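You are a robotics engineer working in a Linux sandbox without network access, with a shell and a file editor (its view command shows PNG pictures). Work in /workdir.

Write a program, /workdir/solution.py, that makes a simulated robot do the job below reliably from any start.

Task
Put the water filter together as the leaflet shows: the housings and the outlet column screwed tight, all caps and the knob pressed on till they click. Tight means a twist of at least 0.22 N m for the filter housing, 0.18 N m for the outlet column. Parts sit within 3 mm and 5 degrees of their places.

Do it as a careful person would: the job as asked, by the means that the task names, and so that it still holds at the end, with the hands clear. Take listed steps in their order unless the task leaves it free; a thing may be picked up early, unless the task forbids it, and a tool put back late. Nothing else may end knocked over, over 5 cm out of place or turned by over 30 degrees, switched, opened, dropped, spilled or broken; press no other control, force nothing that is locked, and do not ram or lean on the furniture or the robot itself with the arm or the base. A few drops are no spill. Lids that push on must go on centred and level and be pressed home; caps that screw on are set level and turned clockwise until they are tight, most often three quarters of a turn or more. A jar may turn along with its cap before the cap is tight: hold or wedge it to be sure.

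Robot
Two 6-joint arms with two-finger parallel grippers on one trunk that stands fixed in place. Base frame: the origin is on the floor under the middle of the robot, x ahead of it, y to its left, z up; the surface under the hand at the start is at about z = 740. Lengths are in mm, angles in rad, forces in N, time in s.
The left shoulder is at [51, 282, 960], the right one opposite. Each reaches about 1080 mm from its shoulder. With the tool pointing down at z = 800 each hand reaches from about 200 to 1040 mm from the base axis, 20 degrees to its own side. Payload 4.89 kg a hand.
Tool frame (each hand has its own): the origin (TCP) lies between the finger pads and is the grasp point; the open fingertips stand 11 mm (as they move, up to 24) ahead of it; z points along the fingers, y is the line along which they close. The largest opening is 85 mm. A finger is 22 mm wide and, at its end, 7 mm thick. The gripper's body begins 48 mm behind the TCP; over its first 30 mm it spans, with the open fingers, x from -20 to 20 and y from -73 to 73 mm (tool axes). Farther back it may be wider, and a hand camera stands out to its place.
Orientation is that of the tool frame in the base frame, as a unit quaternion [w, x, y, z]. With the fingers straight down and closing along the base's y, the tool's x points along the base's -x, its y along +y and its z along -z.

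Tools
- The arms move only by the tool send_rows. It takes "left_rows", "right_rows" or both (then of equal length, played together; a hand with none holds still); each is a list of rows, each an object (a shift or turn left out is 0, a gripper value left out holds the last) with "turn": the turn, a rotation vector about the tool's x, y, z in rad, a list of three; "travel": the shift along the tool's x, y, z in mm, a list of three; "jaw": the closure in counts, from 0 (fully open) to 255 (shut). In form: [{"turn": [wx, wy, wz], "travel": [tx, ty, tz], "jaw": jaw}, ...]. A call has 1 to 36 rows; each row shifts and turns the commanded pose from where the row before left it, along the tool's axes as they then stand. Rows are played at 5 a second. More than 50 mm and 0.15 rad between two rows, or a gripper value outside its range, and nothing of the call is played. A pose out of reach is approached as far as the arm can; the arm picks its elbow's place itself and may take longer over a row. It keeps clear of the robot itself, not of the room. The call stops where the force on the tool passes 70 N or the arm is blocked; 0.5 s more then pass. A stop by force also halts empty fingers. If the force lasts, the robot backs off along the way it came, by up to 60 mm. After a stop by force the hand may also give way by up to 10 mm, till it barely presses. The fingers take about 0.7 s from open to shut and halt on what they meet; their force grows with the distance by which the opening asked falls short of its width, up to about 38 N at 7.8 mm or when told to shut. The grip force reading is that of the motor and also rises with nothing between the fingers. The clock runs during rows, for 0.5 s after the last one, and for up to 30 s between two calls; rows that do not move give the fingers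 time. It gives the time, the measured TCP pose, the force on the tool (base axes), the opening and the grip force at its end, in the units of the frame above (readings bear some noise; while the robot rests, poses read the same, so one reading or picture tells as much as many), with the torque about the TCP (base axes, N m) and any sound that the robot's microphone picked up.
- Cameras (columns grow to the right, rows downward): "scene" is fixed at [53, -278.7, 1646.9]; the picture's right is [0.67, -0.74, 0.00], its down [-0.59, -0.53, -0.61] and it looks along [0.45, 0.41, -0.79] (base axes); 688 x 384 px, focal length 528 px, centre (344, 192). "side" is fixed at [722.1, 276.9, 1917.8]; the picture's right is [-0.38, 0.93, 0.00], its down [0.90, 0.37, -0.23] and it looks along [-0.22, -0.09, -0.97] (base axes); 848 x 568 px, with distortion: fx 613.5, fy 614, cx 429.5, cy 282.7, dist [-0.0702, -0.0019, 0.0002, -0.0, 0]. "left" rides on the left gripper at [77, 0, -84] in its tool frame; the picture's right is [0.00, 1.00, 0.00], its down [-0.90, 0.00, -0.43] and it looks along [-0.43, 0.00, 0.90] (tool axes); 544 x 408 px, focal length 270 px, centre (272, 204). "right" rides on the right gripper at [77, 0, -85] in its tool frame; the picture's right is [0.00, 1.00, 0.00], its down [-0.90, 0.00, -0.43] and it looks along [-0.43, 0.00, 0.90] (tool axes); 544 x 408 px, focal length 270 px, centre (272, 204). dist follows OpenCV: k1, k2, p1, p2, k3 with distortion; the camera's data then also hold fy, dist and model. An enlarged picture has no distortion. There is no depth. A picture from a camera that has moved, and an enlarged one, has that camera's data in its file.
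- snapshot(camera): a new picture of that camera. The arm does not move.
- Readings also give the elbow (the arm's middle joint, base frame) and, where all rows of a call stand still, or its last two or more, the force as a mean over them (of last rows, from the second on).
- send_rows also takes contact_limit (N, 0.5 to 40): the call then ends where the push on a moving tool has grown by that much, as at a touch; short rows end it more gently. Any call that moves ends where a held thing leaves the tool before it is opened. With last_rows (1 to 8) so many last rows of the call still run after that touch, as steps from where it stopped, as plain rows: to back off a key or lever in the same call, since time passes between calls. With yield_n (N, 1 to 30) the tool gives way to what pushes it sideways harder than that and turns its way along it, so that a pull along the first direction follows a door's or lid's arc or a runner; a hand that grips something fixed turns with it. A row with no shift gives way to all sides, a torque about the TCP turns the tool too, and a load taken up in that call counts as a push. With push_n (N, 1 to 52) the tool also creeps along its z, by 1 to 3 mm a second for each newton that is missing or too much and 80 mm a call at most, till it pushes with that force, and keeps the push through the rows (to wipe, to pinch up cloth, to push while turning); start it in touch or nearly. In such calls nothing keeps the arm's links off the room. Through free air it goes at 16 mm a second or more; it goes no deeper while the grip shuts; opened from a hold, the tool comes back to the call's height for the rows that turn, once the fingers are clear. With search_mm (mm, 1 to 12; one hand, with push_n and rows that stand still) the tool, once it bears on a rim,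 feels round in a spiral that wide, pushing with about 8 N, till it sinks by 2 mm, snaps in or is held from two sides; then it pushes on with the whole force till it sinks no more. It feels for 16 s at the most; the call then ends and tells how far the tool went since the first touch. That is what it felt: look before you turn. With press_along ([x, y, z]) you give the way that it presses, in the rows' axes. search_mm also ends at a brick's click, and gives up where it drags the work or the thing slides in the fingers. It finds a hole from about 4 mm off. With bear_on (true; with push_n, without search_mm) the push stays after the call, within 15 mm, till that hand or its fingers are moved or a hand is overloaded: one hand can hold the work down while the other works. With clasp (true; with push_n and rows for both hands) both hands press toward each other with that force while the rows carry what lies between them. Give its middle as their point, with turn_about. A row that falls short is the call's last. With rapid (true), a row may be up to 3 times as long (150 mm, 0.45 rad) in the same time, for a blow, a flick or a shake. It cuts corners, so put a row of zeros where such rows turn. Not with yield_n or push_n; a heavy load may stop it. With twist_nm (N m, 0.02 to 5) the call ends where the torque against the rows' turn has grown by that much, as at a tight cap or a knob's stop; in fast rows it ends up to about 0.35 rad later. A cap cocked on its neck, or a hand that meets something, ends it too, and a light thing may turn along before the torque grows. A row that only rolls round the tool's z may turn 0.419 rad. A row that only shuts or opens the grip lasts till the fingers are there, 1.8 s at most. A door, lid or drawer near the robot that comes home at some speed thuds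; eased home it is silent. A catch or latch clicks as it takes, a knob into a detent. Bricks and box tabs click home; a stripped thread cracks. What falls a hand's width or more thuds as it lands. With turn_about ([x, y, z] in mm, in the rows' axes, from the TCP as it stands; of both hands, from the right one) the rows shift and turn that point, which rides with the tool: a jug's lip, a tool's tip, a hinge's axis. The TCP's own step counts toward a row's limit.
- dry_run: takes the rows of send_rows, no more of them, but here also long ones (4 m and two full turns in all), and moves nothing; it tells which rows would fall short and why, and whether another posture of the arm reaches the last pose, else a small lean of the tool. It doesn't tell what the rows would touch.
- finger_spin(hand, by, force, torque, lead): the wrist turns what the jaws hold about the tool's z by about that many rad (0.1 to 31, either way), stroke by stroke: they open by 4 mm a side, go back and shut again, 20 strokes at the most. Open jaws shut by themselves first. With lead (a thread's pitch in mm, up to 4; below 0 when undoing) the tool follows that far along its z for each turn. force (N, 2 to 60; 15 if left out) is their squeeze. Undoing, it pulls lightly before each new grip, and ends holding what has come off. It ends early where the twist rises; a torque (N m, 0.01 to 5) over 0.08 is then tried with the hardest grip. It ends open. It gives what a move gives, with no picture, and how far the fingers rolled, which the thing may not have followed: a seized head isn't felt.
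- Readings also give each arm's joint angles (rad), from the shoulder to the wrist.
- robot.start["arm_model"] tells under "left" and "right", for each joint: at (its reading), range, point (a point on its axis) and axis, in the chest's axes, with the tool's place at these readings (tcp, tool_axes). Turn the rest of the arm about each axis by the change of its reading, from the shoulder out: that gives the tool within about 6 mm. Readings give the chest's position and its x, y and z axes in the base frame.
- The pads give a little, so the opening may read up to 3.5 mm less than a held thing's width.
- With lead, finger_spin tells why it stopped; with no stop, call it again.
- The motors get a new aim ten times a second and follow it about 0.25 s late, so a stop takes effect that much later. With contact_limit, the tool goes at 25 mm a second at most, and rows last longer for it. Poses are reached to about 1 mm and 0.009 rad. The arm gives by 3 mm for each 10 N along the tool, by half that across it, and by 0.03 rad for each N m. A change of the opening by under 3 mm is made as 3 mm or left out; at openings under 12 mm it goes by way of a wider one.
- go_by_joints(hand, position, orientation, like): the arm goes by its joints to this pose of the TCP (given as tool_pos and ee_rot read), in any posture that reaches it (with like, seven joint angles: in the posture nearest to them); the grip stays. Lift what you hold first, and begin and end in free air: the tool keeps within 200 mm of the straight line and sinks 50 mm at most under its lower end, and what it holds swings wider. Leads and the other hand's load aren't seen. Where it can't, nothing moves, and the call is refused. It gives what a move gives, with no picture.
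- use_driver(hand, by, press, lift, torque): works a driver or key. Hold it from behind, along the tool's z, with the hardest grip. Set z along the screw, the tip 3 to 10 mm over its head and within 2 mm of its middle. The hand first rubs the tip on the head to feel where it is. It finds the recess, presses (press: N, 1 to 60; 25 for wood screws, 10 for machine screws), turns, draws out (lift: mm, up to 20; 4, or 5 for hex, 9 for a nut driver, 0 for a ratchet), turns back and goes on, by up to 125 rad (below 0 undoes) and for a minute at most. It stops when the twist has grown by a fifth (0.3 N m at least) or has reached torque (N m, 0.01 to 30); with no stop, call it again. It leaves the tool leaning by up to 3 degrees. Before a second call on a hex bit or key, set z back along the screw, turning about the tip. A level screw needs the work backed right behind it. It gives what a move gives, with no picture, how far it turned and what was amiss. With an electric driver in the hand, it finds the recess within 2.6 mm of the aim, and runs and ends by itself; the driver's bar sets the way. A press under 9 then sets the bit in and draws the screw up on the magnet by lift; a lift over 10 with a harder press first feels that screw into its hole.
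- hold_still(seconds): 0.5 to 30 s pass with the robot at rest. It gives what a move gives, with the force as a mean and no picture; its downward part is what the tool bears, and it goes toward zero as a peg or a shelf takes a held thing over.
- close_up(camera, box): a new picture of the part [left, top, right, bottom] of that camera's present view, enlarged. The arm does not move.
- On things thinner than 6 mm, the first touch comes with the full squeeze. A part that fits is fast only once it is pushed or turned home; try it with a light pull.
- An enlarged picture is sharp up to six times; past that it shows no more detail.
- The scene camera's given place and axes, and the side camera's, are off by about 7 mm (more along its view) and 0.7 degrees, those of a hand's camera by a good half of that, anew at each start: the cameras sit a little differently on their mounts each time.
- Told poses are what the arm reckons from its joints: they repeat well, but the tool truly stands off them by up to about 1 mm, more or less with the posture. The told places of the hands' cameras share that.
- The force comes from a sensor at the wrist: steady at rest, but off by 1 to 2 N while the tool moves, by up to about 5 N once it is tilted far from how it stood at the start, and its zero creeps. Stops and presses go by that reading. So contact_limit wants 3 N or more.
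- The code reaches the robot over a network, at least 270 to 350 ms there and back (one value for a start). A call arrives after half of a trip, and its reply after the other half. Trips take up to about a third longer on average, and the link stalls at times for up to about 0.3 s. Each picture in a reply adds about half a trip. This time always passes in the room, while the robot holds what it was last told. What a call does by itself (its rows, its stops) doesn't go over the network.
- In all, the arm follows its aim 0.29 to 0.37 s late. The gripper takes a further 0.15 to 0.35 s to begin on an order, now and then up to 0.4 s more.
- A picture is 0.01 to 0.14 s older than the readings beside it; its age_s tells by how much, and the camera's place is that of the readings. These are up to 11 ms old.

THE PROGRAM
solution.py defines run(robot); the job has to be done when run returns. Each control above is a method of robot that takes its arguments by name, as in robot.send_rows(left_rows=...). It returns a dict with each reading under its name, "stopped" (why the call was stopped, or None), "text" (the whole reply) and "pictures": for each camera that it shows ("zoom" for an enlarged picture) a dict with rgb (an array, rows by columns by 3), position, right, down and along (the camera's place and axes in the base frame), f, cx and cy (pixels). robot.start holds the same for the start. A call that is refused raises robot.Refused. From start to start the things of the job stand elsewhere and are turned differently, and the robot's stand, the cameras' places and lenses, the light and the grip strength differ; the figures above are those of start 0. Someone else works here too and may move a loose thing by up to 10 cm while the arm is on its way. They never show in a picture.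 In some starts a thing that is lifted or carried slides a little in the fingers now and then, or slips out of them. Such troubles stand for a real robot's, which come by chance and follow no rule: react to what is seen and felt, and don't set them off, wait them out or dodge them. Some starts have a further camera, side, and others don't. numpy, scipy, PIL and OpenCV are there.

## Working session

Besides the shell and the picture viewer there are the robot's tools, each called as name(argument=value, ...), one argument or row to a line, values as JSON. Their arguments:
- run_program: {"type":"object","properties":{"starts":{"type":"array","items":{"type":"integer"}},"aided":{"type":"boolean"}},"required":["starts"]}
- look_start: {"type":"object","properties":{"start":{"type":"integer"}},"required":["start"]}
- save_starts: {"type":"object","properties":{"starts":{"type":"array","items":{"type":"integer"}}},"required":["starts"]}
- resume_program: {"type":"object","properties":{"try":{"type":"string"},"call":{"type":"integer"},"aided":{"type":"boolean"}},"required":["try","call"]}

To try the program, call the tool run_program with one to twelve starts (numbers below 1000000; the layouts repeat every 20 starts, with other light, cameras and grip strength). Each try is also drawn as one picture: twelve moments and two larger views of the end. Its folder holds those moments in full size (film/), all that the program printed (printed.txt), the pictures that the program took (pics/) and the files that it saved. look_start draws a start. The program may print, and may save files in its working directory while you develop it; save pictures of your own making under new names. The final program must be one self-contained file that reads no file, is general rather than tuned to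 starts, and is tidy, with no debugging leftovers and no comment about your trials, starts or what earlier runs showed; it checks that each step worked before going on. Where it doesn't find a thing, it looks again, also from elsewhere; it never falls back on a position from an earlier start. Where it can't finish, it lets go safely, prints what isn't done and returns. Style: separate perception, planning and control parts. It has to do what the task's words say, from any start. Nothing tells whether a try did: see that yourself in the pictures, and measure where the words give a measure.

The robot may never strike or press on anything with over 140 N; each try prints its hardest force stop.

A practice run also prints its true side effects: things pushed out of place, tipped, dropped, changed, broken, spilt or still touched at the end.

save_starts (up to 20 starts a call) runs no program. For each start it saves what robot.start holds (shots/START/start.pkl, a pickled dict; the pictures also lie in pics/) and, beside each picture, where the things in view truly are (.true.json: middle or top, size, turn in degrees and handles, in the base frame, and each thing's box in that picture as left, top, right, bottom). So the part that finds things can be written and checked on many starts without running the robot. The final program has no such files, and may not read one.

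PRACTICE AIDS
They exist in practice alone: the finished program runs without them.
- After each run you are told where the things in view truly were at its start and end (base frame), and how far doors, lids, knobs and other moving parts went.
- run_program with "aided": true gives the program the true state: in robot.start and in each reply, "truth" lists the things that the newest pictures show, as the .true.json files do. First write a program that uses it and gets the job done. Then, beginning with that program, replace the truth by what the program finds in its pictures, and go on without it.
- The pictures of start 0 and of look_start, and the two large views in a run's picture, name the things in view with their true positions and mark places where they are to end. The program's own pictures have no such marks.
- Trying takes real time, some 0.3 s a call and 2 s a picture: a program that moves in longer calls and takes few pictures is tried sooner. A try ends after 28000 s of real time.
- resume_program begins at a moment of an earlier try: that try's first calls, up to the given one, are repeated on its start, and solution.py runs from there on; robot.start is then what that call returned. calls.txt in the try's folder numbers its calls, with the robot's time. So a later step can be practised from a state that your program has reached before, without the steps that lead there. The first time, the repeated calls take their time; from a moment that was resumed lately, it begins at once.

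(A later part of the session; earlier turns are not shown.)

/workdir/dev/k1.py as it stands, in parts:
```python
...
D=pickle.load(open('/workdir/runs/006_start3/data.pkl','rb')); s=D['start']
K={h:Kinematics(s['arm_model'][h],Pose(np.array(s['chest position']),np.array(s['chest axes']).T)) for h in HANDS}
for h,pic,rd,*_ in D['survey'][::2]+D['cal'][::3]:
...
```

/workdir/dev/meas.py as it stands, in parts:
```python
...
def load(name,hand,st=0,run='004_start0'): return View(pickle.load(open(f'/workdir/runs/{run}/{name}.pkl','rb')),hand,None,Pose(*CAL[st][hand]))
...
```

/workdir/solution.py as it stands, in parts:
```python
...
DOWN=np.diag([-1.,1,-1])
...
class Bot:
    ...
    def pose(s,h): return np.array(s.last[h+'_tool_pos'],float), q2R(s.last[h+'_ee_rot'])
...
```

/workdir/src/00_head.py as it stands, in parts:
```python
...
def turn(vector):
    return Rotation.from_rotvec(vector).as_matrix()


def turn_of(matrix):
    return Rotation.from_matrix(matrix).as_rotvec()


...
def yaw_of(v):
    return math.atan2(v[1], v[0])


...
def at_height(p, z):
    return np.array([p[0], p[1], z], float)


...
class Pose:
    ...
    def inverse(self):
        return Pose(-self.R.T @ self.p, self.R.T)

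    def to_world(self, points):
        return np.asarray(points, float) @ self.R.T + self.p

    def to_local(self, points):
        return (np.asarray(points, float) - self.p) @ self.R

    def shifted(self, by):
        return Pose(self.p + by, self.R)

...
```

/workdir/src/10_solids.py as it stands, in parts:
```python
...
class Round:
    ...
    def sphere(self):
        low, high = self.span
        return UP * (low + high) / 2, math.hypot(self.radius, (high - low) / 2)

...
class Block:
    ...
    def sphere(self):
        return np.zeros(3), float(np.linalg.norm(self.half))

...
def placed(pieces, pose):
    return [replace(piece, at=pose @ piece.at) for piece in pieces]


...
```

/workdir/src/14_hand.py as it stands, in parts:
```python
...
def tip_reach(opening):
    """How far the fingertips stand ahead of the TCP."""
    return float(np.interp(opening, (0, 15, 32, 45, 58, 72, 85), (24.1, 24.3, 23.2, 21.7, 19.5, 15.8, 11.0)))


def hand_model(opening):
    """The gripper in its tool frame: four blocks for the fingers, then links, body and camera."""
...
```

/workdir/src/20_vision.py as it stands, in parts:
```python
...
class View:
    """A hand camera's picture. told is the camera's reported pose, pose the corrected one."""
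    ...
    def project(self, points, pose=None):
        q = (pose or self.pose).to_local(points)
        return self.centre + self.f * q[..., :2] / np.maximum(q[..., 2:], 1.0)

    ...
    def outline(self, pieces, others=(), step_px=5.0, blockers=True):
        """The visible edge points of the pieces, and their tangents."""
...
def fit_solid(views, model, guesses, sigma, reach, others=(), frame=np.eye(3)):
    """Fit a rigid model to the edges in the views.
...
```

```bash
cd /workdir; cat src/24_survey.py src/30_arm.py
```

```text
# --------------------------------------------------------------------------------------
# Perception: what stands where on the table
# --------------------------------------------------------------------------------------

CELL = 2.5
GRID_X, GRID_Y = np.arange(120.0, 1080.0, CELL), np.arange(-620.0, 950.0, CELL)
GRID = np.stack([*np.meshgrid(GRID_X, GRID_Y, indexing="ij"), np.full((len(GRID_X), len(GRID_Y)), TABLE_Z)], -1)
LEAFLET_LEAN, LEAFLET_LENGTH = 0.52, 330.0
CLUTTER_HEIGHT = 112.0


def ramp(value, zero, one):
    return np.clip((value - zero) / (one - zero), 0, 1)


def tones(rgb):
    """Greenness, warmth and lightness of each pixel, on a log scale."""
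    log = np.log(cv2.GaussianBlur(rgb.astype(np.float32), (0, 0), 0.8) + 8)
    return log[..., 1] - (log[..., 0] + log[..., 2]) / 2, log[..., 0] - log[..., 2], log.mean(2)


def table_tone(views):
    """Greenness and warmth of the table top as one camera shows it."""
    green, warm, light = (np.concatenate([t[::3, ::3].ravel() for t in group])
                          for group in zip(*(tones(view.rgb) for view in views)))
    chosen = (light > np.percentile(light, 45)) & (green > np.percentile(green, 70))
    return np.median(green[chosen]), np.median(warm[chosen])


def colour_masks(view, tone):
    """For each named colour how well each pixel matches it, judged against the table's tone."""
    green, warm, light = tones(view.rgb)
    green, warm = green - tone[0], warm - tone[1]
    table = ramp(np.hypot(green / 0.03, warm / 0.12), 1.9, 0.9)
    bare = light[table > 0.9]
    light = light - (np.median(bare) if bare.size > 500 else np.percentile(light, 70))
    grey = ramp(green, -0.025, -0.055) * ramp(green, -0.2, -0.14) * ramp(np.abs(warm), 0.3, 0.2)
    masks = {
        "table": table * ramp(light, -1.2, -0.9),
        "blue": ramp(warm, -0.4, -0.65),
        "bluish": ramp(warm, -0.15, -0.3) * ramp(green, -0.05, -0.09),
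        "clear": ramp(warm, -0.08, -0.18) * ramp(green, -0.1, -0.07) * ramp(warm, -0.65, -0.4),
        "green": ramp(green, 0.12, 0.25) * ramp(np.abs(warm), 0.6, 0.4),
        "yellow": ramp(warm, 0.4, 0.8) * ramp(green, -0.02, 0.1),
        "red": ramp(warm, 0.3, 0.6) * ramp(green, -0.15, -0.25),
        "black": grey * ramp(light, -0.45, -1.05),
        "white": grey * ramp(light, -0.55, -0.2) * ramp(warm, -0.06, -0.02),
        "chrome": ramp(np.hypot(green / 0.03, warm / 0.07), 0.8, 1.7) * ramp(light, -0.9, -0.6)
        * ramp(np.abs(warm - 0.1), 0.3, 0.2) * ramp(green, 0.06, 0.02),
    }
    return {name: mask.astype(np.float32) for name, mask in masks.items()}


def uncovered(view, pieces, spread=3):
    """1 for the pixels that none of the pieces covers."""
    mask = np.ones(view.rgb.shape[:2], np.uint8)
    for piece in pieces:
        points = skin([piece], 25.0)
        if view.pose.to_local(points)[:, 2].min() > 8:
            cv2.fillConvexPoly(mask, cv2.convexHull(view.project(points).round().astype(np.int32)), 0)
    return cv2.erode(mask, np.ones((2 * spread + 1,) * 2, np.uint8), borderValue=1).astype(np.float32)


def stencil(size, yaw, inside):
    """A kernel over the grid that averages the cells for which inside(along, across) holds."""
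    line = CELL * np.arange(-math.ceil(size / CELL), math.ceil(size / CELL) + 1)
    x, y = np.meshgrid(line, line, indexing="ij")
    kernel = inside(x * math.cos(yaw) + y * math.sin(yaw), y * math.cos(yaw) - x * math.sin(yaw))
    return kernel.astype(np.float32) / max(kernel.sum(), 1)


def annulus(inner, outer):
    return stencil(outer, 0, lambda a, b: (np.hypot(a, b) >= inner) & (np.hypot(a, b) <= outer))


def bar(yaw, start, end, half_width):
    size = math.hypot(max(abs(start), abs(end)), half_width)
    return stencil(size, yaw, lambda a, b: (a >= start) & (a <= end) & (np.abs(b) <= half_width))


def bar_margin(yaw, half_length, half_width, gap, breadth):
    def inside(a, b):
        out = np.maximum(np.abs(a) - half_length, np.abs(b) - half_width)
        return (out >= gap) & (out <= gap + breadth)
    return stencil(math.hypot(half_length, half_width) + 1.5 * (gap + breadth), yaw, inside)


def mean_under(plane, kernel):
    return cv2.filter2D(plane, -1, kernel, borderType=cv2.BORDER_CONSTANT)


def best_over(yaws, score):
    scores = np.stack([score(yaw) for yaw in yaws])
    return scores.max(0), np.asarray(yaws)[scores.argmax(0)]


def peaks(score, spacing, least, count):
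    """Grid indices of the highest maxima that lie apart from each other."""
    score, found = score.copy(), []
    while len(found) < count and score.max() > least:
        index = np.unravel_index(score.argmax(), score.shape)
        found.append(index)
        score[np.linalg.norm(GRID - GRID[index], axis=2) < spacing] = -1
    return found


def upright(point, height=0.0, yaw=0.0):
    return Pose(at_height(point, TABLE_Z + height), turn(UP * yaw))


def lying(kind, point, yaw, level=0.0):
    """The pose of a part on its side, its coloured patch over the point and its top toward yaw."""
    axis = heading(yaw)
    foot = at_height(point, TABLE_Z + level + kind.radius) - axis * (kind.patch[1] + kind.patch[2]) / 2
    return Pose(foot, turn_onto(UP, axis))


def footprint_block(cells, height, spread):
    centre, size, degrees = cv2.minAreaRect(GRID[cells][:, :2].astype(np.float32))
    half = np.array([size[0] / 2 + spread, size[1] / 2 + spread, height / 2])
    return Block(half, upright(centre, height / 2, math.radians(degrees)))


class Survey:
    """Wide views of the table, laid over each other on level planes."""

    def __init__(self, views, tone):
        self.views = views
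        self.masks = [colour_masks(view, tone[view.hand]) for view in views]
        self.open = [uncovered(view, view.hand_pieces) for view in views]

    def layers(self, colour, height, known=()):
        """Each view's mask on the plane at that height, and where the view sees that plane."""
        values, seen = [], []
        for view, masks, unhidden in zip(self.views, self.masks, self.open):
            uv = view.project(GRID + UP * height)
            unhidden = unhidden * uncovered(view, known) if known else unhidden
            values.append(sample(masks[colour], uv))
            seen.append((sample(unhidden, uv) > 0.9) & view.contains(uv))
        return np.array(values), np.array(seen)

    def plane(self, colour, height, known=()):
        values, seen = self.layers(colour, height, known)
        return ((values * seen).sum(0) / (seen.sum(0) + 0.15)).astype(np.float32)

    def bare(self, known=()):
        """The cells seen to be bare table, and the cells seen at all."""
        values, seen = self.layers("table", 0.0, known)
        best = cv2.GaussianBlur((values * seen).max(0), (0, 0), 0.8)
        return best > 0.6, seen.any(0)

    def table_top(self):
        """A block for the table as far as it has been seen."""
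        labels, count = ndimage.label(ndimage.binary_opening(self.bare()[0], np.ones((5, 5))))
        sizes = ndimage.sum(labels > 0, labels, np.arange(1, count + 1))
        cells = np.isin(labels, 1 + np.flatnonzero(sizes >= 0.05 * sizes.max()))
        points = GRID[cells]
        front = np.array([(row[0], GRID_Y[j]) for j in range(len(GRID_Y)) if len(row := GRID_X[cells[:, j]])])
        slope = straight_edge(front[front[:, 0] < front[:, 0].min() + 60])[0]
        frame = upright((0, 0), 0, -math.atan(slope))
        local = frame.to_local(points)
        (near, right, _), (far, left, _) = local.min(0), local.max(0)
        return placed([block((near, far), (right, left), (-60, 0))], frame)[0]

    def leaflets(self, table, known):
        """The leaning sheets at the back of the table."""
        bare, _ = self.bare()
        local = table.at.to_local(GRID)
        back = (local[..., 0] > table.half[0] - 300) & (np.abs(local[..., :2]) < table.half[:2]).all(-1)
        covered = ~bare & back & (distance_to(known, GRID + UP * 10) > 6)
        labels, count = ndimage.label(ndimage.binary_opening(covered, np.ones((48, 48))))
        sheets = []
        for label in range(1, count + 1):
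            cells = labels == label
            front = np.array([(row[0], GRID_Y[j]) for j in range(len(GRID_Y)) if len(row := GRID_X[cells[:, j]])])
            front = front[front[:, 0] < np.median(front[:, 0]) + 25]
            slope, offset = straight_edge(front)
            frame = upright((offset - CELL, 0), 0, -math.atan(slope))
            frame = Pose(frame.p, frame.R @ turn((0, LEAFLET_LEAN, 0)))
            sides = front[:, 1].min() - CELL, front[:, 1].max() + CELL
            sheets += placed([block((0, 170), sides, (0, LEAFLET_LENGTH))], frame)
        return sheets

    def clutter(self, table, known, holders):
        """Blocks for whatever else covers the table; holders are (point, height) of low racks."""
        bare, seen = self.bare(known)
        inside = (np.abs(table.at.to_local(GRID)[..., :2]) < table.half[:2] - 6).all(-1)
        covered = ndimage.binary_opening(seen & ~bare & inside, np.ones((4, 4)))
        labels, count = ndimage.label(covered)
        blocks = []
        for label in range(1, count + 1):
            cells = labels == label
            heights = [h for p, h in holders if np.linalg.norm(GRID[cells][:, :2] - p[:2], axis=1).min() < 40]
            blocks.append(footprint_block(cells, max(heights, default=CLUTTER_HEIGHT), 2.0 if heights else 8.0))
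        return blocks

    def base_guesses(self, allowed):
        white = self.plane("white", DECK)
        score, yaws = best_over(np.arange(0, math.pi, math.pi / 48), lambda yaw: (
            mean_under(white, bar_margin(yaw, 180, 50, -22, 18)) - mean_under(white, bar_margin(yaw, 180, 50, 6, 16))))
        return [upright(GRID[i], 0, yaws[i] + flip) for i in peaks(score * allowed, 60, 0.25, 2) for flip in (0, math.pi)]

    def standing_score(self, kind, level, known):
        radius, low, high = kind.patch
        height = level + (low + high) / 2
        if kind is SPOUT:
            hub, arm = self.plane("chrome", level + high, known), self.plane("chrome", level + 27, known)
            score, yaws = best_over(np.arange(0, 2 * math.pi, math.pi / 18), lambda yaw: (
                mean_under(arm, bar(yaw, 30, 85, 4)) - mean_under(arm, bar(yaw, 30, 85, 14))))
            return mean_under(hub, annulus(7, 15)) - mean_under(hub, annulus(21, 30)) + score, yaws
        plane = self.plane("bluish" if kind is RISER else kind.colour, height, known)
        if kind is SEAL:
            around = np.maximum(mean_under(plane, annulus(14, 21)), mean_under(plane, annulus(32, 38)))
            return 2 * (mean_under(plane, annulus(24.5, 28.3)) - around), 0 * plane
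        hollow = kind.model[0].bore if kind is WASHER else 0
        around = annulus(radius + 4, radius + 10 + (high - low) / 5)
        return mean_under(plane, annulus(hollow, radius - 1)) - mean_under(plane, around), 0 * plane

    def lying_score(self, kind, known):
        radius, low, high = kind.patch
        half, middle = (high - low) / 2, (low + high) / 2
        plane = self.plane("bluish" if kind is RISER else kind.colour, kind.radius, known)
        shaft = {HOUSING: "clear", RISER: "white", COLUMN: "chrome"}.get(kind)
        body = self.plane(shaft, kind.radius, known) if shaft else None

        def score(yaw):
            patch = mean_under(plane, bar(yaw, -half, half, radius))
            patch -= mean_under(plane, bar_margin(yaw, half, radius, 4, 8))
            if body is None:
                return patch
            stretch = kind.band[1] - middle, kind.band[2] - middle
            along = 2 * mean_under(body, bar(yaw, *stretch, kind.band[0]))
            along -= mean_under(body, bar(yaw, stretch[0], stretch[1] + 10, kind.band[0] + 12))
            return np.sqrt(np.maximum(patch, 0) * np.maximum(along, 0))
        return best_over(np.arange(0, 2 * math.pi if shaft else math.pi, math.pi / 18), score)

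    def candidates(self, kind, allowed, known, fallen=False):
        """Places that look like a part of this kind, the likeliest first."""
        found, spacing = [], 1.5 * kind.radius + 8
        if kind is HOUSING or (fallen and kind not in (SEAL, WASHER, SPOUT)):
            score, yaws = self.lying_score(kind, known)
            found += [Part(kind, lying(kind, GRID[i], yaws[i]), float(score[i]))
                      for i in peaks(score * allowed, spacing, 0.2, kind.count + 3)]
        levels = {kind.rest, 0.0, DECK} if fallen else {kind.rest} if kind is not HOUSING else ()
        for level in levels:
            score, yaws = self.standing_score(kind, level, known)
            found += [Part(kind, upright(GRID[i], level, yaws[i]), float(score[i]))
                      for i in peaks(score * allowed, spacing, 0.2, kind.count + 3)]
        return sorted(found, key=lambda part: -part.score)


def straight_edge(points):
    """Slope and offset of x over y for points that mostly lie on one straight edge."""
    guess = 0.0, np.median(points[:, 0])
    fit = least_squares(lambda c: points[:, 0] - c[0] * points[:, 1] - c[1], guess, loss="cauchy", f_scale=2.0)
    return fit.x


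# ======================================================================================
# Planning: the arm's postures, grasps and paths
# ======================================================================================

def dot(a, b):
    return (a * b).sum(-1)


def angle_about(a, b, axis):
    return np.arctan2(dot(np.cross(a, b), axis), dot(a, b) - dot(a, axis) * dot(b, axis))


class Kinematics:
    """Closed-form joint angles and link places of one arm, in the posture that it starts in."""

    def __init__(self, model, chest):
        used = [i for i, (low, high) in enumerate(model["range"]) if high > low]
        self.at = np.array(model["at"])[used]
        self.range = np.array(model["range"])[used]
        self.points = chest.to_world(np.array(model["point"])[used])
        self.axes = unit(np.array(model["axis"])[used] @ chest.R.T)
        self.tool = Pose(chest.to_world(model["tcp"]), chest.R @ np.array(model["tool_axes"]).T)
        root, shoulder, elbow, wrist, second, last = self.points
        normal = self.axes[1]
        centre = last + self.axes[5] * ((second - last) @ self.axes[5])
        self.setback = (self.tool.p - centre) @ self.tool.axis
        self.sideways = [(p - root) @ normal for p in (shoulder, elbow, wrist, centre)]
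        self.wrist_length = (wrist - centre) @ self.axes[4]
        self.limbs = [v - normal * (v @ normal) for v in (elbow - shoulder, wrist - elbow)]
        self.flip = np.sign(np.cross(normal, self.axes[5]) @ self.axes[4])
        self.spin_sign = np.sign(self.axes[5] @ self.tool.axis)

    def solve(self, positions, rotations):
        """Joint angles (n, 6), whether each pose is in easy reach, and the links as spheres."""
        root, normal0 = self.points[0], self.axes[1]
        tool_x, tool_z = rotations[:, :, 0], rotations[:, :, 2]
        centre = positions - self.setback * tool_z
        offset = centre - root
        away = np.hypot(offset[:, 0], offset[:, 1])
        bearing = np.arctan2(offset[:, 1], offset[:, 0]) - np.arcsin(np.clip(self.sideways[3] / away, -1, 1))
        ahead = np.stack([np.cos(bearing), np.sin(bearing), 0 * bearing], 1)
        normal = np.cross(UP, ahead)
        last_axis = self.spin_sign * tool_z
        crossed = np.cross(normal, last_axis)
        wrist_axis = self.flip * unit(crossed + 1e-9)
        wrist = centre + self.wrist_length * wrist_axis + (self.sideways[2] - self.sideways[3]) * normal
        upper, fore = (np.linalg.norm(limb) for limb in self.limbs)
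        out, rise = dot(wrist - root, ahead), (wrist - root)[:, 2]
        span = np.hypot(out, rise)
        slope = np.arctan2(rise, out) + np.arccos(np.clip((upper**2 + span**2 - fore**2) / (2 * upper * span), -1, 1))
        upper_limb = upper * (np.cos(slope)[:, None] * ahead + np.sin(slope)[:, None] * UP)
        fore_limb = out[:, None] * ahead + rise[:, None] * UP - upper_limb
        pitches = [angle_about(UP, new, normal) - angle_about(UP, old, normal0) for new, old in
                   ((upper_limb, self.limbs[0]), (fore_limb, self.limbs[1]), (wrist_axis, self.axes[4]))]
        changes = np.stack([
            angle_about(normal0, normal, self.axes[0]), pitches[0], pitches[1] - pitches[0],
            (pitches[2] - pitches[1]) * np.sign(self.axes[3] @ normal0),
            angle_about(normal, last_axis, wrist_axis) - angle_about(normal0, self.axes[5], self.axes[4]),
            angle_about(wrist_axis, tool_x, last_axis) - angle_about(self.axes[4], self.tool.R[:, 0], self.axes[5])], 1)
        middle = self.range.mean(1)
        joints = middle + wrap(self.at + changes - middle)
        easy = ((joints > self.range[:, 0] + 0.08) & (joints < self.range[:, 1] - 0.08)).all(1)
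        easy &= (span < 0.985 * (upper + fore)) & (away > 190) & (np.linalg.norm(crossed, axis=1) > 0.4)
        elbow = root + upper_limb + self.sideways[1] * normal
        inward = np.sign(self.sideways[3]) * normal
        capsules = ((positions - 150 * tool_z, centre - 25 * tool_z, 42),
                    (centre, centre + 1.25 * self.wrist_length * wrist_axis, 42),
                    (centre + self.wrist_length * wrist_axis, wrist - 32 * inward, 44),
                    (wrist, elbow, 44),
                    (elbow - 30 * inward, elbow + 160 * inward, 62),
                    (root + self.sideways[0] * normal, elbow + (self.sideways[0] - self.sideways[1]) * normal, 60))
        shares = np.linspace(0, 1, 7)[None, :, None]
        spheres = np.concatenate([a[:, None] + shares * (b - a)[:, None] for a, b, _ in capsules], 1)
        return joints, easy, spheres, np.repeat([r for _, _, r in capsules], 7)
```

```bash
cd /workdir; cat dev/mini.py dev/lib.py dev/meas.py dev/cal1.py dev/s1.py; cat solution.py | tail -40; cat truth.py; python truth.py 0
```

```text
import numpy as np, math, time, pickle
from scipy.spatial.transform import Rotation as Rot
from PIL import Image
def q2R(q): return Rot.from_quat([q[1],q[2],q[3],q[0]]).as_matrix()
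DOWN=np.diag([-1.,1,-1])
def Rz(a): return Rot.from_rotvec([0,0,a]).as_matrix()
def Ry(a): return Rot.from_rotvec([0,a,0]).as_matrix()
def Rx(a): return Rot.from_rotvec([a,0,0]).as_matrix()
class Bot:
    def __init__(s,robot):
        s.r=robot; s.last=robot.start
    def pose(s,h): return np.array(s.last[h+'_tool_pos'],float), q2R(s.last[h+'_ee_rot'])
    def rows(s,p0,R0,p1,R1,step=45,ang=0.14,n=None):
        rv=Rot.from_matrix(R0.T@R1).as_rotvec()
        n=n or max(1,int(math.ceil(max(np.linalg.norm(p1-p0)/step,np.linalg.norm(rv)/ang))))
        out=[];R=R0
        for i in range(n):
            out.append({'travel':(R.T@(p1-p0)/n).tolist(),'turn':(rv/n).tolist()})
            R=R@Rot.from_rotvec(rv/n).as_matrix()
        return out
    def move(s,h,p,R=None,step=45,jaw=None,**kw):
        p0,R0=s.pose(h)
        rows=s.rows(p0,R0,np.array(p,float),R0 if R is None else R,step)
        if jaw is not None: rows[0]['jaw']=jaw
        while rows:
            s.last=s.r.send_rows(**{h+'_rows':rows[:36]},**kw); rows=rows[36:]
        return s.last
def ray(c,u,v):
    d=np.array(c['along'])+np.array(c['right'])*(u-c['cx'])/c['f']+np.array(c['down'])*(v-c['cy'])/c['f']
    return d/np.linalg.norm(d)
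def onz(c,u,v,z):
    d=ray(c,u,v);p=np.array(c['position']);return p+d*(z-p[2])/d[2]
def proj(c,P):
    d=np.array(P)-np.array(c['position']);z=d@np.array(c['along'])
    return np.array([c['cx']+c['f']*(d@np.array(c['right']))/z,c['cy']+c['f']*(d@np.array(c['down']))/z])
CAMP=np.array([77.,0,-84.5]); CAMA=np.array([-0.432,0,0.902])
def look(b,h,tgt,dist,tilt,yaw,size,name):
    R=Rz(yaw)@Ry(-tilt)@DOWN
    p=np.array(tgt,float)-R@(CAMP+CAMA*dist)
    p0,R0=b.pose(h)
    b.move(h,[p0[0],p0[1],max(p0[2],960)])
    b.move(h,[p[0],p[1],max(p[2],960)],R)
    b.move(h,p,R)
    w=min(272,270*size/dist/2); 
    r=b.r.close_up(camera=h,box=[272-w,204-w*.75,272+w,204+w*.75])
    pickle.dump(r['pictures']['zoom'],open(name+'.pkl','wb'))
    print(name,p.round(),b.last['stopped'])
import glob,pickle,sys,os,time
for _f in sorted(glob.glob('/workdir/src/[0-8]*.py')): exec(compile(open(_f).read(),_f,'exec'))
sys.path[:0]=['/workdir/dev','/workdir']
from montage import montage
np.set_printoptions(precision=2,suppress=True,linewidth=160)
NOFIX=Pose(np.zeros(3))
def draw(view,pieces,others=(),scale=1,color=(255,0,255),img=None,step=5):
    im=cv2.resize(view.rgb,None,fx=scale,fy=scale,interpolation=cv2.INTER_CUBIC) if img is None else img
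    p,t=view.outline(pieces,others,step)
    for u in view.project(p):
        cv2.circle(im,tuple(np.round(((u+.5)*scale-.5)*16).astype(int).tolist()),10,color,-1,cv2.LINE_AA,4)
    return im
exec(open('/workdir/dev/lib.py').read())
CAL=pickle.load(open('/workdir/dev/cal.pkl','rb'))
def load(name,hand,st=0,run='004_start0'): return View(pickle.load(open(f'/workdir/runs/{run}/{name}.pkl','rb')),hand,None,Pose(*CAL[st][hand]))
def measure(views,make,x0,pos,R=np.eye(3),reach=10,sig=(10,10,.01,0,0,0),prior=1.5,wins=(8,5,3,2,2)):
    x=np.array(x0,float); sig=np.maximum(sig,1e-4)
    pose=fit_solid(views,make(*x),[Pose(np.array(pos,float),R)],sig,reach).pose
    for win in wins:
        obs=[]
        for v in views:
            for i,pc in enumerate(placed(make(*x),pose)):
                if isinstance(pc,Block): continue
                p,t=v.outline([pc],step_px=3); k=~v.hidden(p,placed(make(*x),pose),-.1); p,t=p[k],t[k]
                if not len(p): continue
                q=pc.at.to_local(p); r=np.hypot(q[:,0],q[:,1]); key=list(pc.rims)+list(pc.outline)
                isrim=abs(t@pc.at.axis)<.5
                d=np.array([np.where(isrim if j<len(pc.rims) else ~isrim,abs(r-a)+abs(q[:,2]-b)*(1 if j<len(pc.rims) else 1e-4),1e9) for j,(a,b) in enumerate(key)]).argmin(0)
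                obs.append((v,i,q,r,d,isrim,np.array(key),v.match_edges(p,t,win)))
        def res(y):
            P=Pose(pose.p+y[:3],turn(y[3:6])@pose.R); m=placed(make(*y[6:]),P); o=[]
            for v,i,q,r,d,isrim,key0,(e,n,w) in obs:
                key=np.array(list(m[i].rims)+list(m[i].outline))
                qq=q.copy(); qq[:,:2]*=(key[d,0]/r)[:,None]; qq[:,2]+=isrim*(key[d,1]-key0[d,1])
                rr=((v.project(m[i].at.to_world(qq))-e)*n).sum(1); o.append(rr/np.sqrt(1+abs(rr))*np.sqrt(w))
            return np.concatenate(o+[y[:6]/sig,(y[6:]-x0)/prior])
        y=least_squares(res,np.r_[np.zeros(6),x]).x; x=y[6:]; pose=Pose(pose.p+y[:3],turn(y[3:6])@pose.R)
    print(pose.p,'params',x,'rms %.2f'%np.sqrt((res(y)**2).mean()))
    return placed(make(*x),pose),pose
def crop(v,pcs,scale=2,size=300,centre=None):
    im=draw(v,pcs,scale=scale,step=8); c=(v.project(pcs[0].at.to_world(pcs[0].sphere[0])) if centre is None else np.array(centre))*scale
    x,y=np.clip(c-size,0,np.array(im.shape[1::-1])-2*size).astype(int)
    return im[y:y+2*size,x:x+2*size]
exec(open('/workdir/dev/lib.py').read())
from truth import things
def boss(x,r=23,hr=6.2): return Round(((r,28),(r,48)),hr,((r,48),(hr,48)),Pose(np.array([x,0,0.])),sides=False)
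def calib(st):
  D=pickle.load(open(f'/workdir/runs/006_start{st}/data.pkl','rb'))
  b=[t for t in things(st) if t['name']=='filter base'][0]
  B=Pose(at_height(b['centre'],740),turn(UP*math.radians(b['yaw'])))
  out={}
  for hand in HANDS:
    xs=[-100,-14,72]; model=[boss(x) for x in xs]; obs=[]
    items=[(pic,k) for h,pic,rd,k in D['cal'] if h==hand]+[(pic,2+i) for i,(h,pic,rd) in enumerate(D['survey']) if h==hand]
    for pic,k in items:
        v=View(pic,hand,None,NOFIX)
        for j in range(3):
            if not v.contains(v.project(B.to_world([xs[j],0,48])),20): continue
            f=fit_solid([v],[model[j]],[B],[10,10,5,0,0,0],12)
            if f.support<.6: continue
            p,t=v.outline(placed([model[j]],f.pose))
            obs.append((v,k,j,f.pose.to_local(p)-[xs[j],0,0],v.match_edges(p,t,1.5)))
    def res(x):
        fix=Pose(x[:3],turn(x[3:6])); Bp=Pose(B.p+[x[6],x[7],0],turn(UP*x[8])@B.R); o=[]
        for v,k,j,p,(e,n,w) in obs:
            q=p.copy(); big=np.hypot(q[:,0],q[:,1])>10; q[:,:2]*=np.where(big,1+x[10],1+x[11])[:,None]
            P=Bp.to_world(q+[xs[1]+(j-1)*x[9],0,0])+x[12:].reshape(-1,3)[k]
            r=((v.project(P,v.told@fix)-e)*n).sum(1); r=r/np.sqrt(1+abs(r))
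            o.append(r*np.sqrt(w*30/len(r))/.4)
        return np.concatenate(o+[x[:3]/5,x[3:6]/.008,x[12:]/.25])
    x=least_squares(res,np.r_[np.zeros(9),86,0,0,np.zeros(30)]).x
    print(st,hand,len(obs),x[:3],np.degrees(x[3:6]),x[6:8],'sp %.2f r %.2f %.2f'%(x[9],23*(1+x[10]),6.2*(1+x[11])),x[12:18],'%.2f'%np.sqrt((res(x)**2).sum()/len(obs)/30))
    out[hand]=Pose(x[:3],turn(x[3:6]))
  return out
if __name__=='__main__':
  sys.path.insert(0,'/workdir')
  C={st:{h:(p.p,p.R) for h,p in calib(st).items()} for st in range(10)}
  pickle.dump(C,open('/workdir/dev/cal.pkl','wb'))
exec(open('/workdir/dev/meas.py').read())
from truth import things
q2R=lambda q:Rotation.from_quat([q[1],q[2],q[3],q[0]]).as_matrix()
def topdraw(S,pcs,parts):
    values,seen=S.layers('table',0); best=(values*seen).max(0); im=np.dstack([60+best*150]*3).astype(np.uint8)
    px=lambda P:np.stack([(P[...,1]-GRID_Y[0])/CELL,(P[...,0]-GRID_X[0])/CELL],-1).round().astype(np.int32)
    for p in pcs:
        P=skin([p],20); P=P[P[:,2]>739]
        if len(P): cv2.polylines(im,[cv2.convexHull(px(P))],True,(255,0,0),1)
    for p in parts:
        for pc in p.pieces: cv2.polylines(im,[cv2.convexHull(px(skin([pc],5)))],True,(0,0,255),1)
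    return im[::-1,::-1].copy()
ims=[]
if __name__=='__main__':
  for st in map(int,sys.argv[1:]):
    t0=time.time()
    D=pickle.load(open(f'/workdir/runs/006_start{st}/data.pkl','rb')); V=[]
    for h,pic,rd in D['survey']:
        T=Pose(np.array(rd[h+'_tool_pos']),q2R(rd[h+'_ee_rot'])); V.append(View(pic,h,T,Pose(*CAL[st][h]),placed(hand_model(85)[:7],T)))
    S=Survey(V,{h:table_tone([v for v in V if v.hand==h]) for h in HANDS})
    table=S.table_top(); on=(np.abs(table.at.to_local(GRID)[...,:2])<table.half[:2]).all(-1)
    G=S.base_guesses(on); fits=[fit_solid(sorted(V,key=lambda v:flat_distance(v.pose.p+[100,0,0],g.p))[:3],BASE_MODEL,[g],(10,10,3,0,0,.05),10) for g in G]
    B=max(fits,key=lambda f:f.support).pose; known=placed([SLAB]+BASE_MODEL,B)
    leaf=S.leaflets(table,known); known+=leaf
    print(st,'table x %.0f..%.0f left %.0f'%(table.at.p[0]-table.half[0],table.at.p[0]+table.half[0],table.at.p[1]+table.half[1]),'base',B.p[:2],round(math.degrees(yaw_of(B.R[:,0]))),[round(f.support,2) for f in fits],len(leaf))
    parts=[]; s=''
    for kind in (HOUSING,*CARTRIDGES[::-1],SEAL,WASHER,RISER,COLUMN,RETAINER,INLET_CAP,KNOB,SPOUT):
        pcs=known+[pc for p in parts for pc in p.pieces]
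        allowed=on&(distance_to(pcs,GRID+UP*18)>3)
        C=S.candidates(kind,allowed,leaf)
        parts+=C[:kind.count]; s+=' %s:%s|%s'%(kind.name[:5],','.join('%.2f'%c.score for c in C[:kind.count]),'%.2f'%C[kind.count].score if len(C)>kind.count else '-')
    print('  ',s); err=''
    for t in things(st):
        if 'base' in t['name']: continue
        c=np.array(t['centre'])
        if 'spout' in t['name']: c=c-39*heading(math.radians(t['yaw']-90))
        k=[k for k in KINDS if t['name'].endswith(k.name)][0]
        e=min([flat_distance(p.middle,c) for p in parts if p.kind is k] or [999])
        if e>5: err+=' %s %.0f'%(k.name,e)
    cl=S.clutter(table,known+[pc for p in parts for pc in p.pieces],[(p.pose.p,{SEAL:16,WASHER:16,RISER:30}[p.kind]) for p in parts if p.kind.rest])
    print('   err:',err,'t=%.1f'%(time.time()-t0))
    ims.append(topdraw(S,[table]+known+cl,parts))
  montage(ims,3,628)
    d=np.array(c['along'])+np.array(c['right'])*(u-c['cx'])/c['f']+np.array(c['down'])*(v-c['cy'])/c['f']
    return d/np.linalg.norm(d)
def onz(c,u,v,z):
    d=ray(c,u,v);p=np.array(c['position']);return p+d*(z-p[2])/d[2]
def proj(c,P):
    d=np.array(P)-np.array(c['position']);z=d@np.array(c['along'])
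    return np.array([c['cx']+c['f']*(d@np.array(c['right']))/z,c['cy']+c['f']*(d@np.array(c['down']))/z])
CAMP=np.array([77.,0,-84.5]); CAMA=np.array([-0.432,0,0.902])
def look(b,h,tgt,dist,tilt,yaw,size,name):
    R=Rz(yaw)@Ry(-tilt)@DOWN
    p=np.array(tgt,float)-R@(CAMP+CAMA*dist)
    p0,R0=b.pose(h)
    b.move(h,[p0[0],p0[1],max(p0[2],960)])
    b.move(h,[p[0],p[1],max(p[2],960)],R)
    b.move(h,p,R)
    w=min(272,270*size/dist/2); 
    r=b.r.close_up(camera=h,box=[272-w,204-w*.75,272+w,204+w*.75])
    pickle.dump(r['pictures']['zoom'],open(name+'.pkl','wb'))
    print(name,p.round(),b.last['stopped'])
def run(robot):
    b=Bot(robot)
    look(b,'right',[648,-128,820],300,0.75,-0.3,260,'a_col')
    look(b,'right',[648,-128,875],230,0.3,0.3,80,'b_coltop')
    look(b,'right',[580,-19,840],200,0.3,0.3,70,'c_risertop')
    look(b,'right',[625,-25,798],300,0.1,1.4,200,'d_risers')
    look(b,'right',[836,-128,760],330,0.65,0.6,190,'e_spout')
    look(b,'right',[830,-125,760],300,-0.2,0,170,'f_spout')
    b.move('right',[500,-100,1000],Rz(math.pi/2)@DOWN)
    look(b,'left',[500,-100,1060],400,1.124,-math.pi/2,300,'g_hand')
    for j in (80,170,255):
        robot.send_rows(right_rows=[{'jaw':j}])
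        pickle.dump(robot.close_up(camera='left',box=[170,128,374,280])['pictures']['zoom'],open('h_hand%d.pkl'%j,'wb'))
    b.move('right',[500,-100,1000],DOWN)
    pickle.dump(robot.close_up(camera='left',box=[120,90,424,318])['pictures']['zoom'],open('i_hand.pkl','wb'))
    b.move('right',[400,-400,1080],DOWN)
    b.move('left',[450,300,1080],DOWN)
    look(b,'left',[563,621,769],300,0.0,0,200,'j_house')
    look(b,'left',[715,560,769],260,0.5,0.2,130,'k_house')
    look(b,'left',[408,516,769],300,-0.3,0.0,200,'l_house')
    look(b,'left',[421,205,755],400,-0.1,0,420,'m_rack')
import json,glob,sys
def things(s):
    T={}
    for f in glob.glob(f'shots/{s}/pics/*.true.json'):
        for t in json.load(open(f))['things']:
            T[(t['name'],tuple(t.get('centre',t.get('top',[]))))]=t
    return [T[k] for k in sorted(T)]
if __name__=='__main__':
    for s in sys.argv[1:]:
        print('start',s)
        for t in things(s):
            print('  ',t['name'],t.get('centre'),t['size'],t['yaw'],t['tilt'],t['foot_top_z'],{k:v for k,v in t.items() if k not in('name','centre','size','yaw','tilt','foot_top_z','box')} or '')
start 0
   carbon cartridge [377.0, 402.0, 776.0] [40.0, 40.0, 72.0] -26.0 0 [740.0, 812.0] 
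   filter base [601.0, 201.0, 764.0] [360.0, 100.0, 49.0] -93.0 0 [740.0, 789.0] 
   filter housing [408.0, 516.0, 769.0] [58.0, 58.0, 114.0] -53.0 90 [739.0, 798.0] 
   filter housing [563.0, 621.0, 769.0] [58.0, 58.0, 114.0] -74.0 90 [739.0, 798.0] 
   filter spout [836.0, -128.0, 760.0] [32.0, 110.0, 40.0] 60.0 0 [740.0, 780.0] 
   housing seal [421.0, 139.0, 758.0] [57.0, 57.0, 5.0] -91.0 0 [756.0, 761.0] 
   housing seal [422.0, 227.0, 758.0] [57.0, 57.0, 5.0] -91.0 0 [756.0, 761.0] 
   housing seal [423.0, 315.0, 758.0] [57.0, 57.0, 5.0] -91.0 0 [756.0, 761.0] 
   outlet washer [421.0, 72.0, 758.0] [28.0, 27.0, 5.0] -91.0 0 [756.0, 761.0] 
   resin cartridge [655.0, 647.0, 776.0] [40.0, 40.0, 72.0] 54.0 0 [740.0, 812.0] 
   retainer cap [484.0, -5.0, 748.0] [29.0, 28.0, 16.0] 131.0 0 [740.0, 756.0] 
   retainer cap [695.0, 91.0, 748.0] [29.0, 28.0, 16.0] -136.0 0 [740.0, 756.0] 
   riser pipe [580.0, -19.0, 798.0] [12.0, 12.0, 100.0] -97.0 0 [748.0, 848.0] 
   riser pipe [625.0, -25.0, 798.0] [12.0, 12.0, 100.0] -97.0 0 [748.0, 848.0] 
   riser pipe [669.0, -30.0, 798.0] [12.0, 12.0, 100.0] -97.0 0 [748.0, 848.0] 
   sediment cartridge [500.0, 402.0, 776.0] [40.0, 40.0, 72.0] -151.0 0 [740.0, 812.0] 
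```

View /workdir/start0/pics/000_side.png

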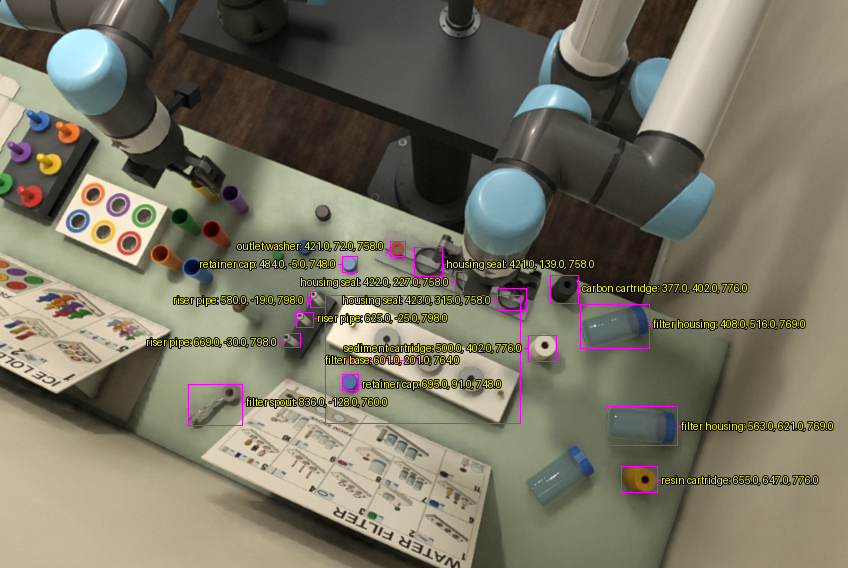

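View /workdir/start0/pics/000_scene.png

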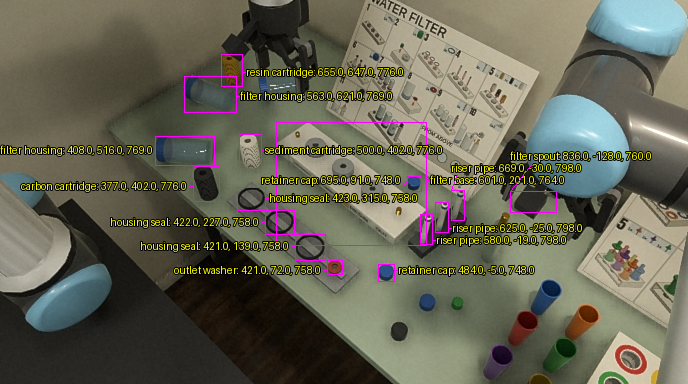

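```bash
cd /workdir; cat > dev/exp_arm.py <<'EOF'

import pickle, time
np.set_printoptions(precision=2,suppress=True,linewidth=160)
CAL=pickle.load(open('/workdir/dev/cal.pkl','rb'))
def jaw_for(o): return int(round(np.clip(255*(1-o/85),0,255)))
class XArm:
    def __init__(s,robot,hand,st=0):
        s.r,s.hand=robot,hand; s.fix=Pose(*CAL[st][hand]); s.note(robot.start); s.aim=s.pose
    def note(s,rep):
        h=s.hand; w,x,y,z=rep[h+'_ee_rot']; s.rep=rep
        s.pose=Pose(np.array(rep[h+'_tool_pos'],float),Rotation.from_quat([x,y,z,w]).as_matrix())
        s.opening=rep[h+'_opening']; s.force=np.array(rep[h+'_ft_force']); s.torque=np.array(rep[h+'_wrist_torque']); s.grip=rep[h+'_grasp_force']
    def say(s,tag,full=False):
        ex={k:v for k,v in s.rep.items() if not k.startswith(('left_','right_','chest')) and k not in('text','pictures','clock','truth','arm_model') and v is not None}
        print(tag,'t=%.1f'%s.rep['clock'],s.pose.p,'F',s.force,'T',s.torque,'open',s.opening,'grip',s.grip,ex or '')
        if full: print(s.rep['text'])
    def move(s,*targets,step=45,ang=.14,jaw=None,still=0,**kw):
        rows=[];a=s.aim
        for b in targets:
            rv=turn_of(a.R.T@b.R); n=max(1,math.ceil(max(np.linalg.norm(b.p-a.p)/step,np.linalg.norm(rv)/ang)-1e-6)); R=a.R
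            for i in range(n):
                rows.append({'travel':(R.T@(b.p-a.p)/n).tolist(),'turn':(rv/n).tolist()}); R=R@turn(rv/n)
            a=b
        rows+=[{'travel':[0,0,0]}]*still
        if jaw is not None: rows[0]=dict(rows[0],jaw=jaw_for(jaw))
        while rows:
            s.note(s.r.send_rows(**{s.hand+'_rows':rows[:36]},**kw)); rows=rows[36:]
            if s.rep['stopped']: break
        s.aim=a if not(s.rep['stopped'] or kw.keys()&{'push_n','yield_n'}) else s.pose
    def jaw(s,o): s.note(s.r.send_rows(**{s.hand+'_rows':[{'jaw':jaw_for(o)}]}))
    def settle(s,T,tol=.3):
        for _ in range(3):
            e=T.p-s.pose.p
            if np.linalg.norm(e[:2])<tol: break
            s.move(Pose(s.aim.p+e,s.aim.R))
        print('  settled',T.p-s.pose.p)
    def go(s,T,z=960,**kw):
        s.move(Pose(at_height(s.aim.p,max(z,s.aim.p[2])),s.aim.R),Pose(at_height(T.p,max(z,T.p[2])),T.R),T,**kw)
    def zoom(s,point,size):
        cam=s.pose@CAMERA@s.fix; q=cam.to_local(point); c=np.array([272,204])+270.5*q[:2]/q[2]
        w=float(np.clip(270.5*size/q[2]/2,46,272)); half=np.array([w,.75*w]); c=np.clip(c,half,[544,408]-half)
        pic=s.r.close_up(camera=s.hand,box=[*(c-half),*(c+half)])['pictures']['zoom']
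        return View(pic,s.hand,s.pose,s.fix,placed(hand_model(s.opening+1)[:7],s.pose))
    def find(s,model,guess,size,sig=(8,8,.3,0,0,0),reach=10,others=(),name=None,frame=np.eye(3)):
        pcs=placed(model,guess); v=s.zoom(pcs[0].at.to_world(pcs[0].sphere[0]),size)
        f=fit_solid([v],model,[guess],sig,reach,others,frame)
        print('  fit',name,f.pose.p,'d',f.pose.p-guess.p,'axis',f.pose.axis*57.3,'sup %.2f'%f.support,f.count)
        if name:
            im=v.rgb.copy()
            for u in v.project(v.outline(placed(model,f.pose),others,8)[0]): cv2.circle(im,tuple(np.round(u*16).astype(int).tolist()),14,(255,0,255),-1,cv2.LINE_AA,4)
            cv2.imwrite(name+'.png',im[...,::-1])
        return f.pose
def down(p,yaw=0,pitch=0): return Pose(np.array(p,float),turn(UP*yaw)@turn((0,pitch,0))@DOWN)
B0=Pose(np.array([601.,201,740]),turn(UP*math.radians(-93)))
def seat(x,z): return Pose(B0.to_world([x,0,z]))
def pick(a,kind,xy,yaw=0,grip=0,name='p',spare=20,tips=None):
    P=Pose(at_height(xy,740+kind.rest)); tips=kind.tips if tips is None else tips
    gz=tips+tip_reach(kind.width)
    a.go(down(P.p+UP*(max(gz,kind.height+15)+45),yaw),jaw=min(85,kind.width+spare))
    P=a.find(kind.model,P,max(kind.height*1.6,4*kind.radius+20),name=name+'_find')
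    T=down(P.p+UP*gz,yaw); a.move(T,step=25); a.settle(T); a.jaw(grip); a.say('gripped')
    rel=a.pose.inverse()@P
    a.move(a.aim.shifted(UP*60),step=20); a.say('lifted')
    return rel
def held(a,kind,rel,name):
    P=a.find(kind.model,a.pose@rel,max(kind.height*1.3,3*kind.radius+20),(2,.5,1,.02,.03,0),4,name=name,frame=a.pose.R)
    return a.pose.inverse()@P
def hover(a,kind,rel,i,z,yaw=0,name='h',above=45,model=None):
    x=(*BOSS_X,INLET_X,OUTLET_X)[i]; S=seat(x,z)
    R=down((0,0,0),yaw).R
    a.go(Pose(S.p+UP*above-R@rel.p,R))
    rel=held(a,kind,rel,name+'_held')
    Bp=a.find(model or [BASE_MODEL[i]],B0,80,(3,3,.3,0,0,0),4,placed(kind.model,a.pose@rel),name=name+'_target')
    return rel,Pose(Bp.to_world([x,0,z])-R@rel.p,R)
EOF
cat > dev/xb.sh <<'EOF'
#!/bin/bash
# experiment build: src perception + exp_arm + given file
cd /workdir; cat src/00*.py src/1*.py src/20*.py dev/exp_arm.py $1 > solution.py
EOF
chmod +x dev/xb.sh
cat >> dev/s1.py <<'EOF'
  for p in parts: print(p.kind.name,p.pose.p,round(math.degrees(yaw_of(p.pose.axis if p.kind is HOUSING else p.pose.R[:,0]))),round(p.score,2))
EOF
python dev/s1.py 0
```

```text
0 table x 335..950 left 750 base [600.89 200.71] -93 [0.23, 0.85, 0.24, 0.14] 2
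    housi:0.85,0.80,0.74|0.20 resin:0.66|0.55 carbo:0.70|0.43 sedim:0.69|0.65 seal:1.34,1.18,1.11|0.29 outle:0.92|0.56 riser:0.60,0.60,0.57|0.55 outle:0.74|0.63 retai:0.94,0.91,0.87|0.49 inlet:0.96|0.47 knob:0.61|0.55 spout:1.28|0.87
   err:  resin cartridge 14 riser pipe 481 riser pipe 476 riser pipe 476 sediment cartridge 10 t=9.3
housing [544.42 678.46 768.6 ] -70 0.85
housing [371.71 561.89 768.6 ] -50 0.8
housing [654.71 544.5  768.6 ] -30 0.74
resin cartridge [667.5 652.5 740. ] 0 0.66
carbon cartridge [377.5 397.5 740. ] 0 0.7
sediment cartridge [497.5 392.5 740. ] 0 0.69
seal [422.5 227.5 756. ] 0 1.34
seal [425. 315. 756.] 0 1.18
seal [422.5 140.  756. ] 0 1.11
outlet washer [420.   72.5 756. ] 0 0.92
riser pipe [ 595. -500.  748.] 0 0.6
riser pipe [ 617.5 -527.5  748. ] 0 0.6
riser pipe [ 600. -530.  748.] 0 0.57
outlet column [ 650. -130.  740.] 0 0.74
retainer cap [485.  -5. 740.] 0 0.94
retainer cap [695.   92.5 740. ] 0 0.91
retainer cap [ 487.5 -102.5  740. ] 0 0.87
inlet cap [ 522.5 -145.   740. ] 0 0.96
knob [377.5 400.  740. ] 0 0.61
spout [ 802.5 -107.5  740. ] -30 1.28
```

```bash
cd /workdir; cat > dev/e1.py <<'EOF'
def run(robot):
    L,R=XArm(robot,'left'),XArm(robot,'right')
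    L.move(down((330,520,1150)))
    rel=pick(R,INLET_CAP,(522.5,-145),name='cap')
    rel,T=hover(R,INLET_CAP,rel,3,31,name='cap')
    R.move(T.shifted(UP*15),step=20); R.settle(T.shifted(UP*15)); R.say('above')
    R.move(T.shifted(-UP*1),step=2,contact_limit=4); R.say('touch',True); print('gap',R.pose.p-T.p)
    R.move(still=6,push_n=15); R.say('push15',True); print('gap',R.pose.p-T.p)
    R.move(still=6,push_n=32); R.say('push32',True); print('gap',R.pose.p-T.p)
    R.jaw(40); R.say('open'); R.move(R.aim.shifted(UP*50))
    R.find(INLET_CAP.model,seat(INLET_X,31),70,(.5,.5,5,0,0,0),5,name='cap_done')
    # seal
    P=Pose(np.array([422.5,140,756.]))
    R.go(down(P.p+UP*70,math.pi/2*0),jaw=80)
    P=R.find(SEAL.model,P,120,name='seal_find')
    T=down(P.p+UP*(.8+tip_reach(57))); R.move(T,step=25); R.settle(T); R.say('at seal')
    for o in (62,56,53,50):
        R.jaw(o); R.say('jaw%d'%o); R.find(SEAL.model,P,100,name='seal_jaw%d'%o)
EOF
dev/xb.sh dev/e1.py
```

```text
(no output)
```

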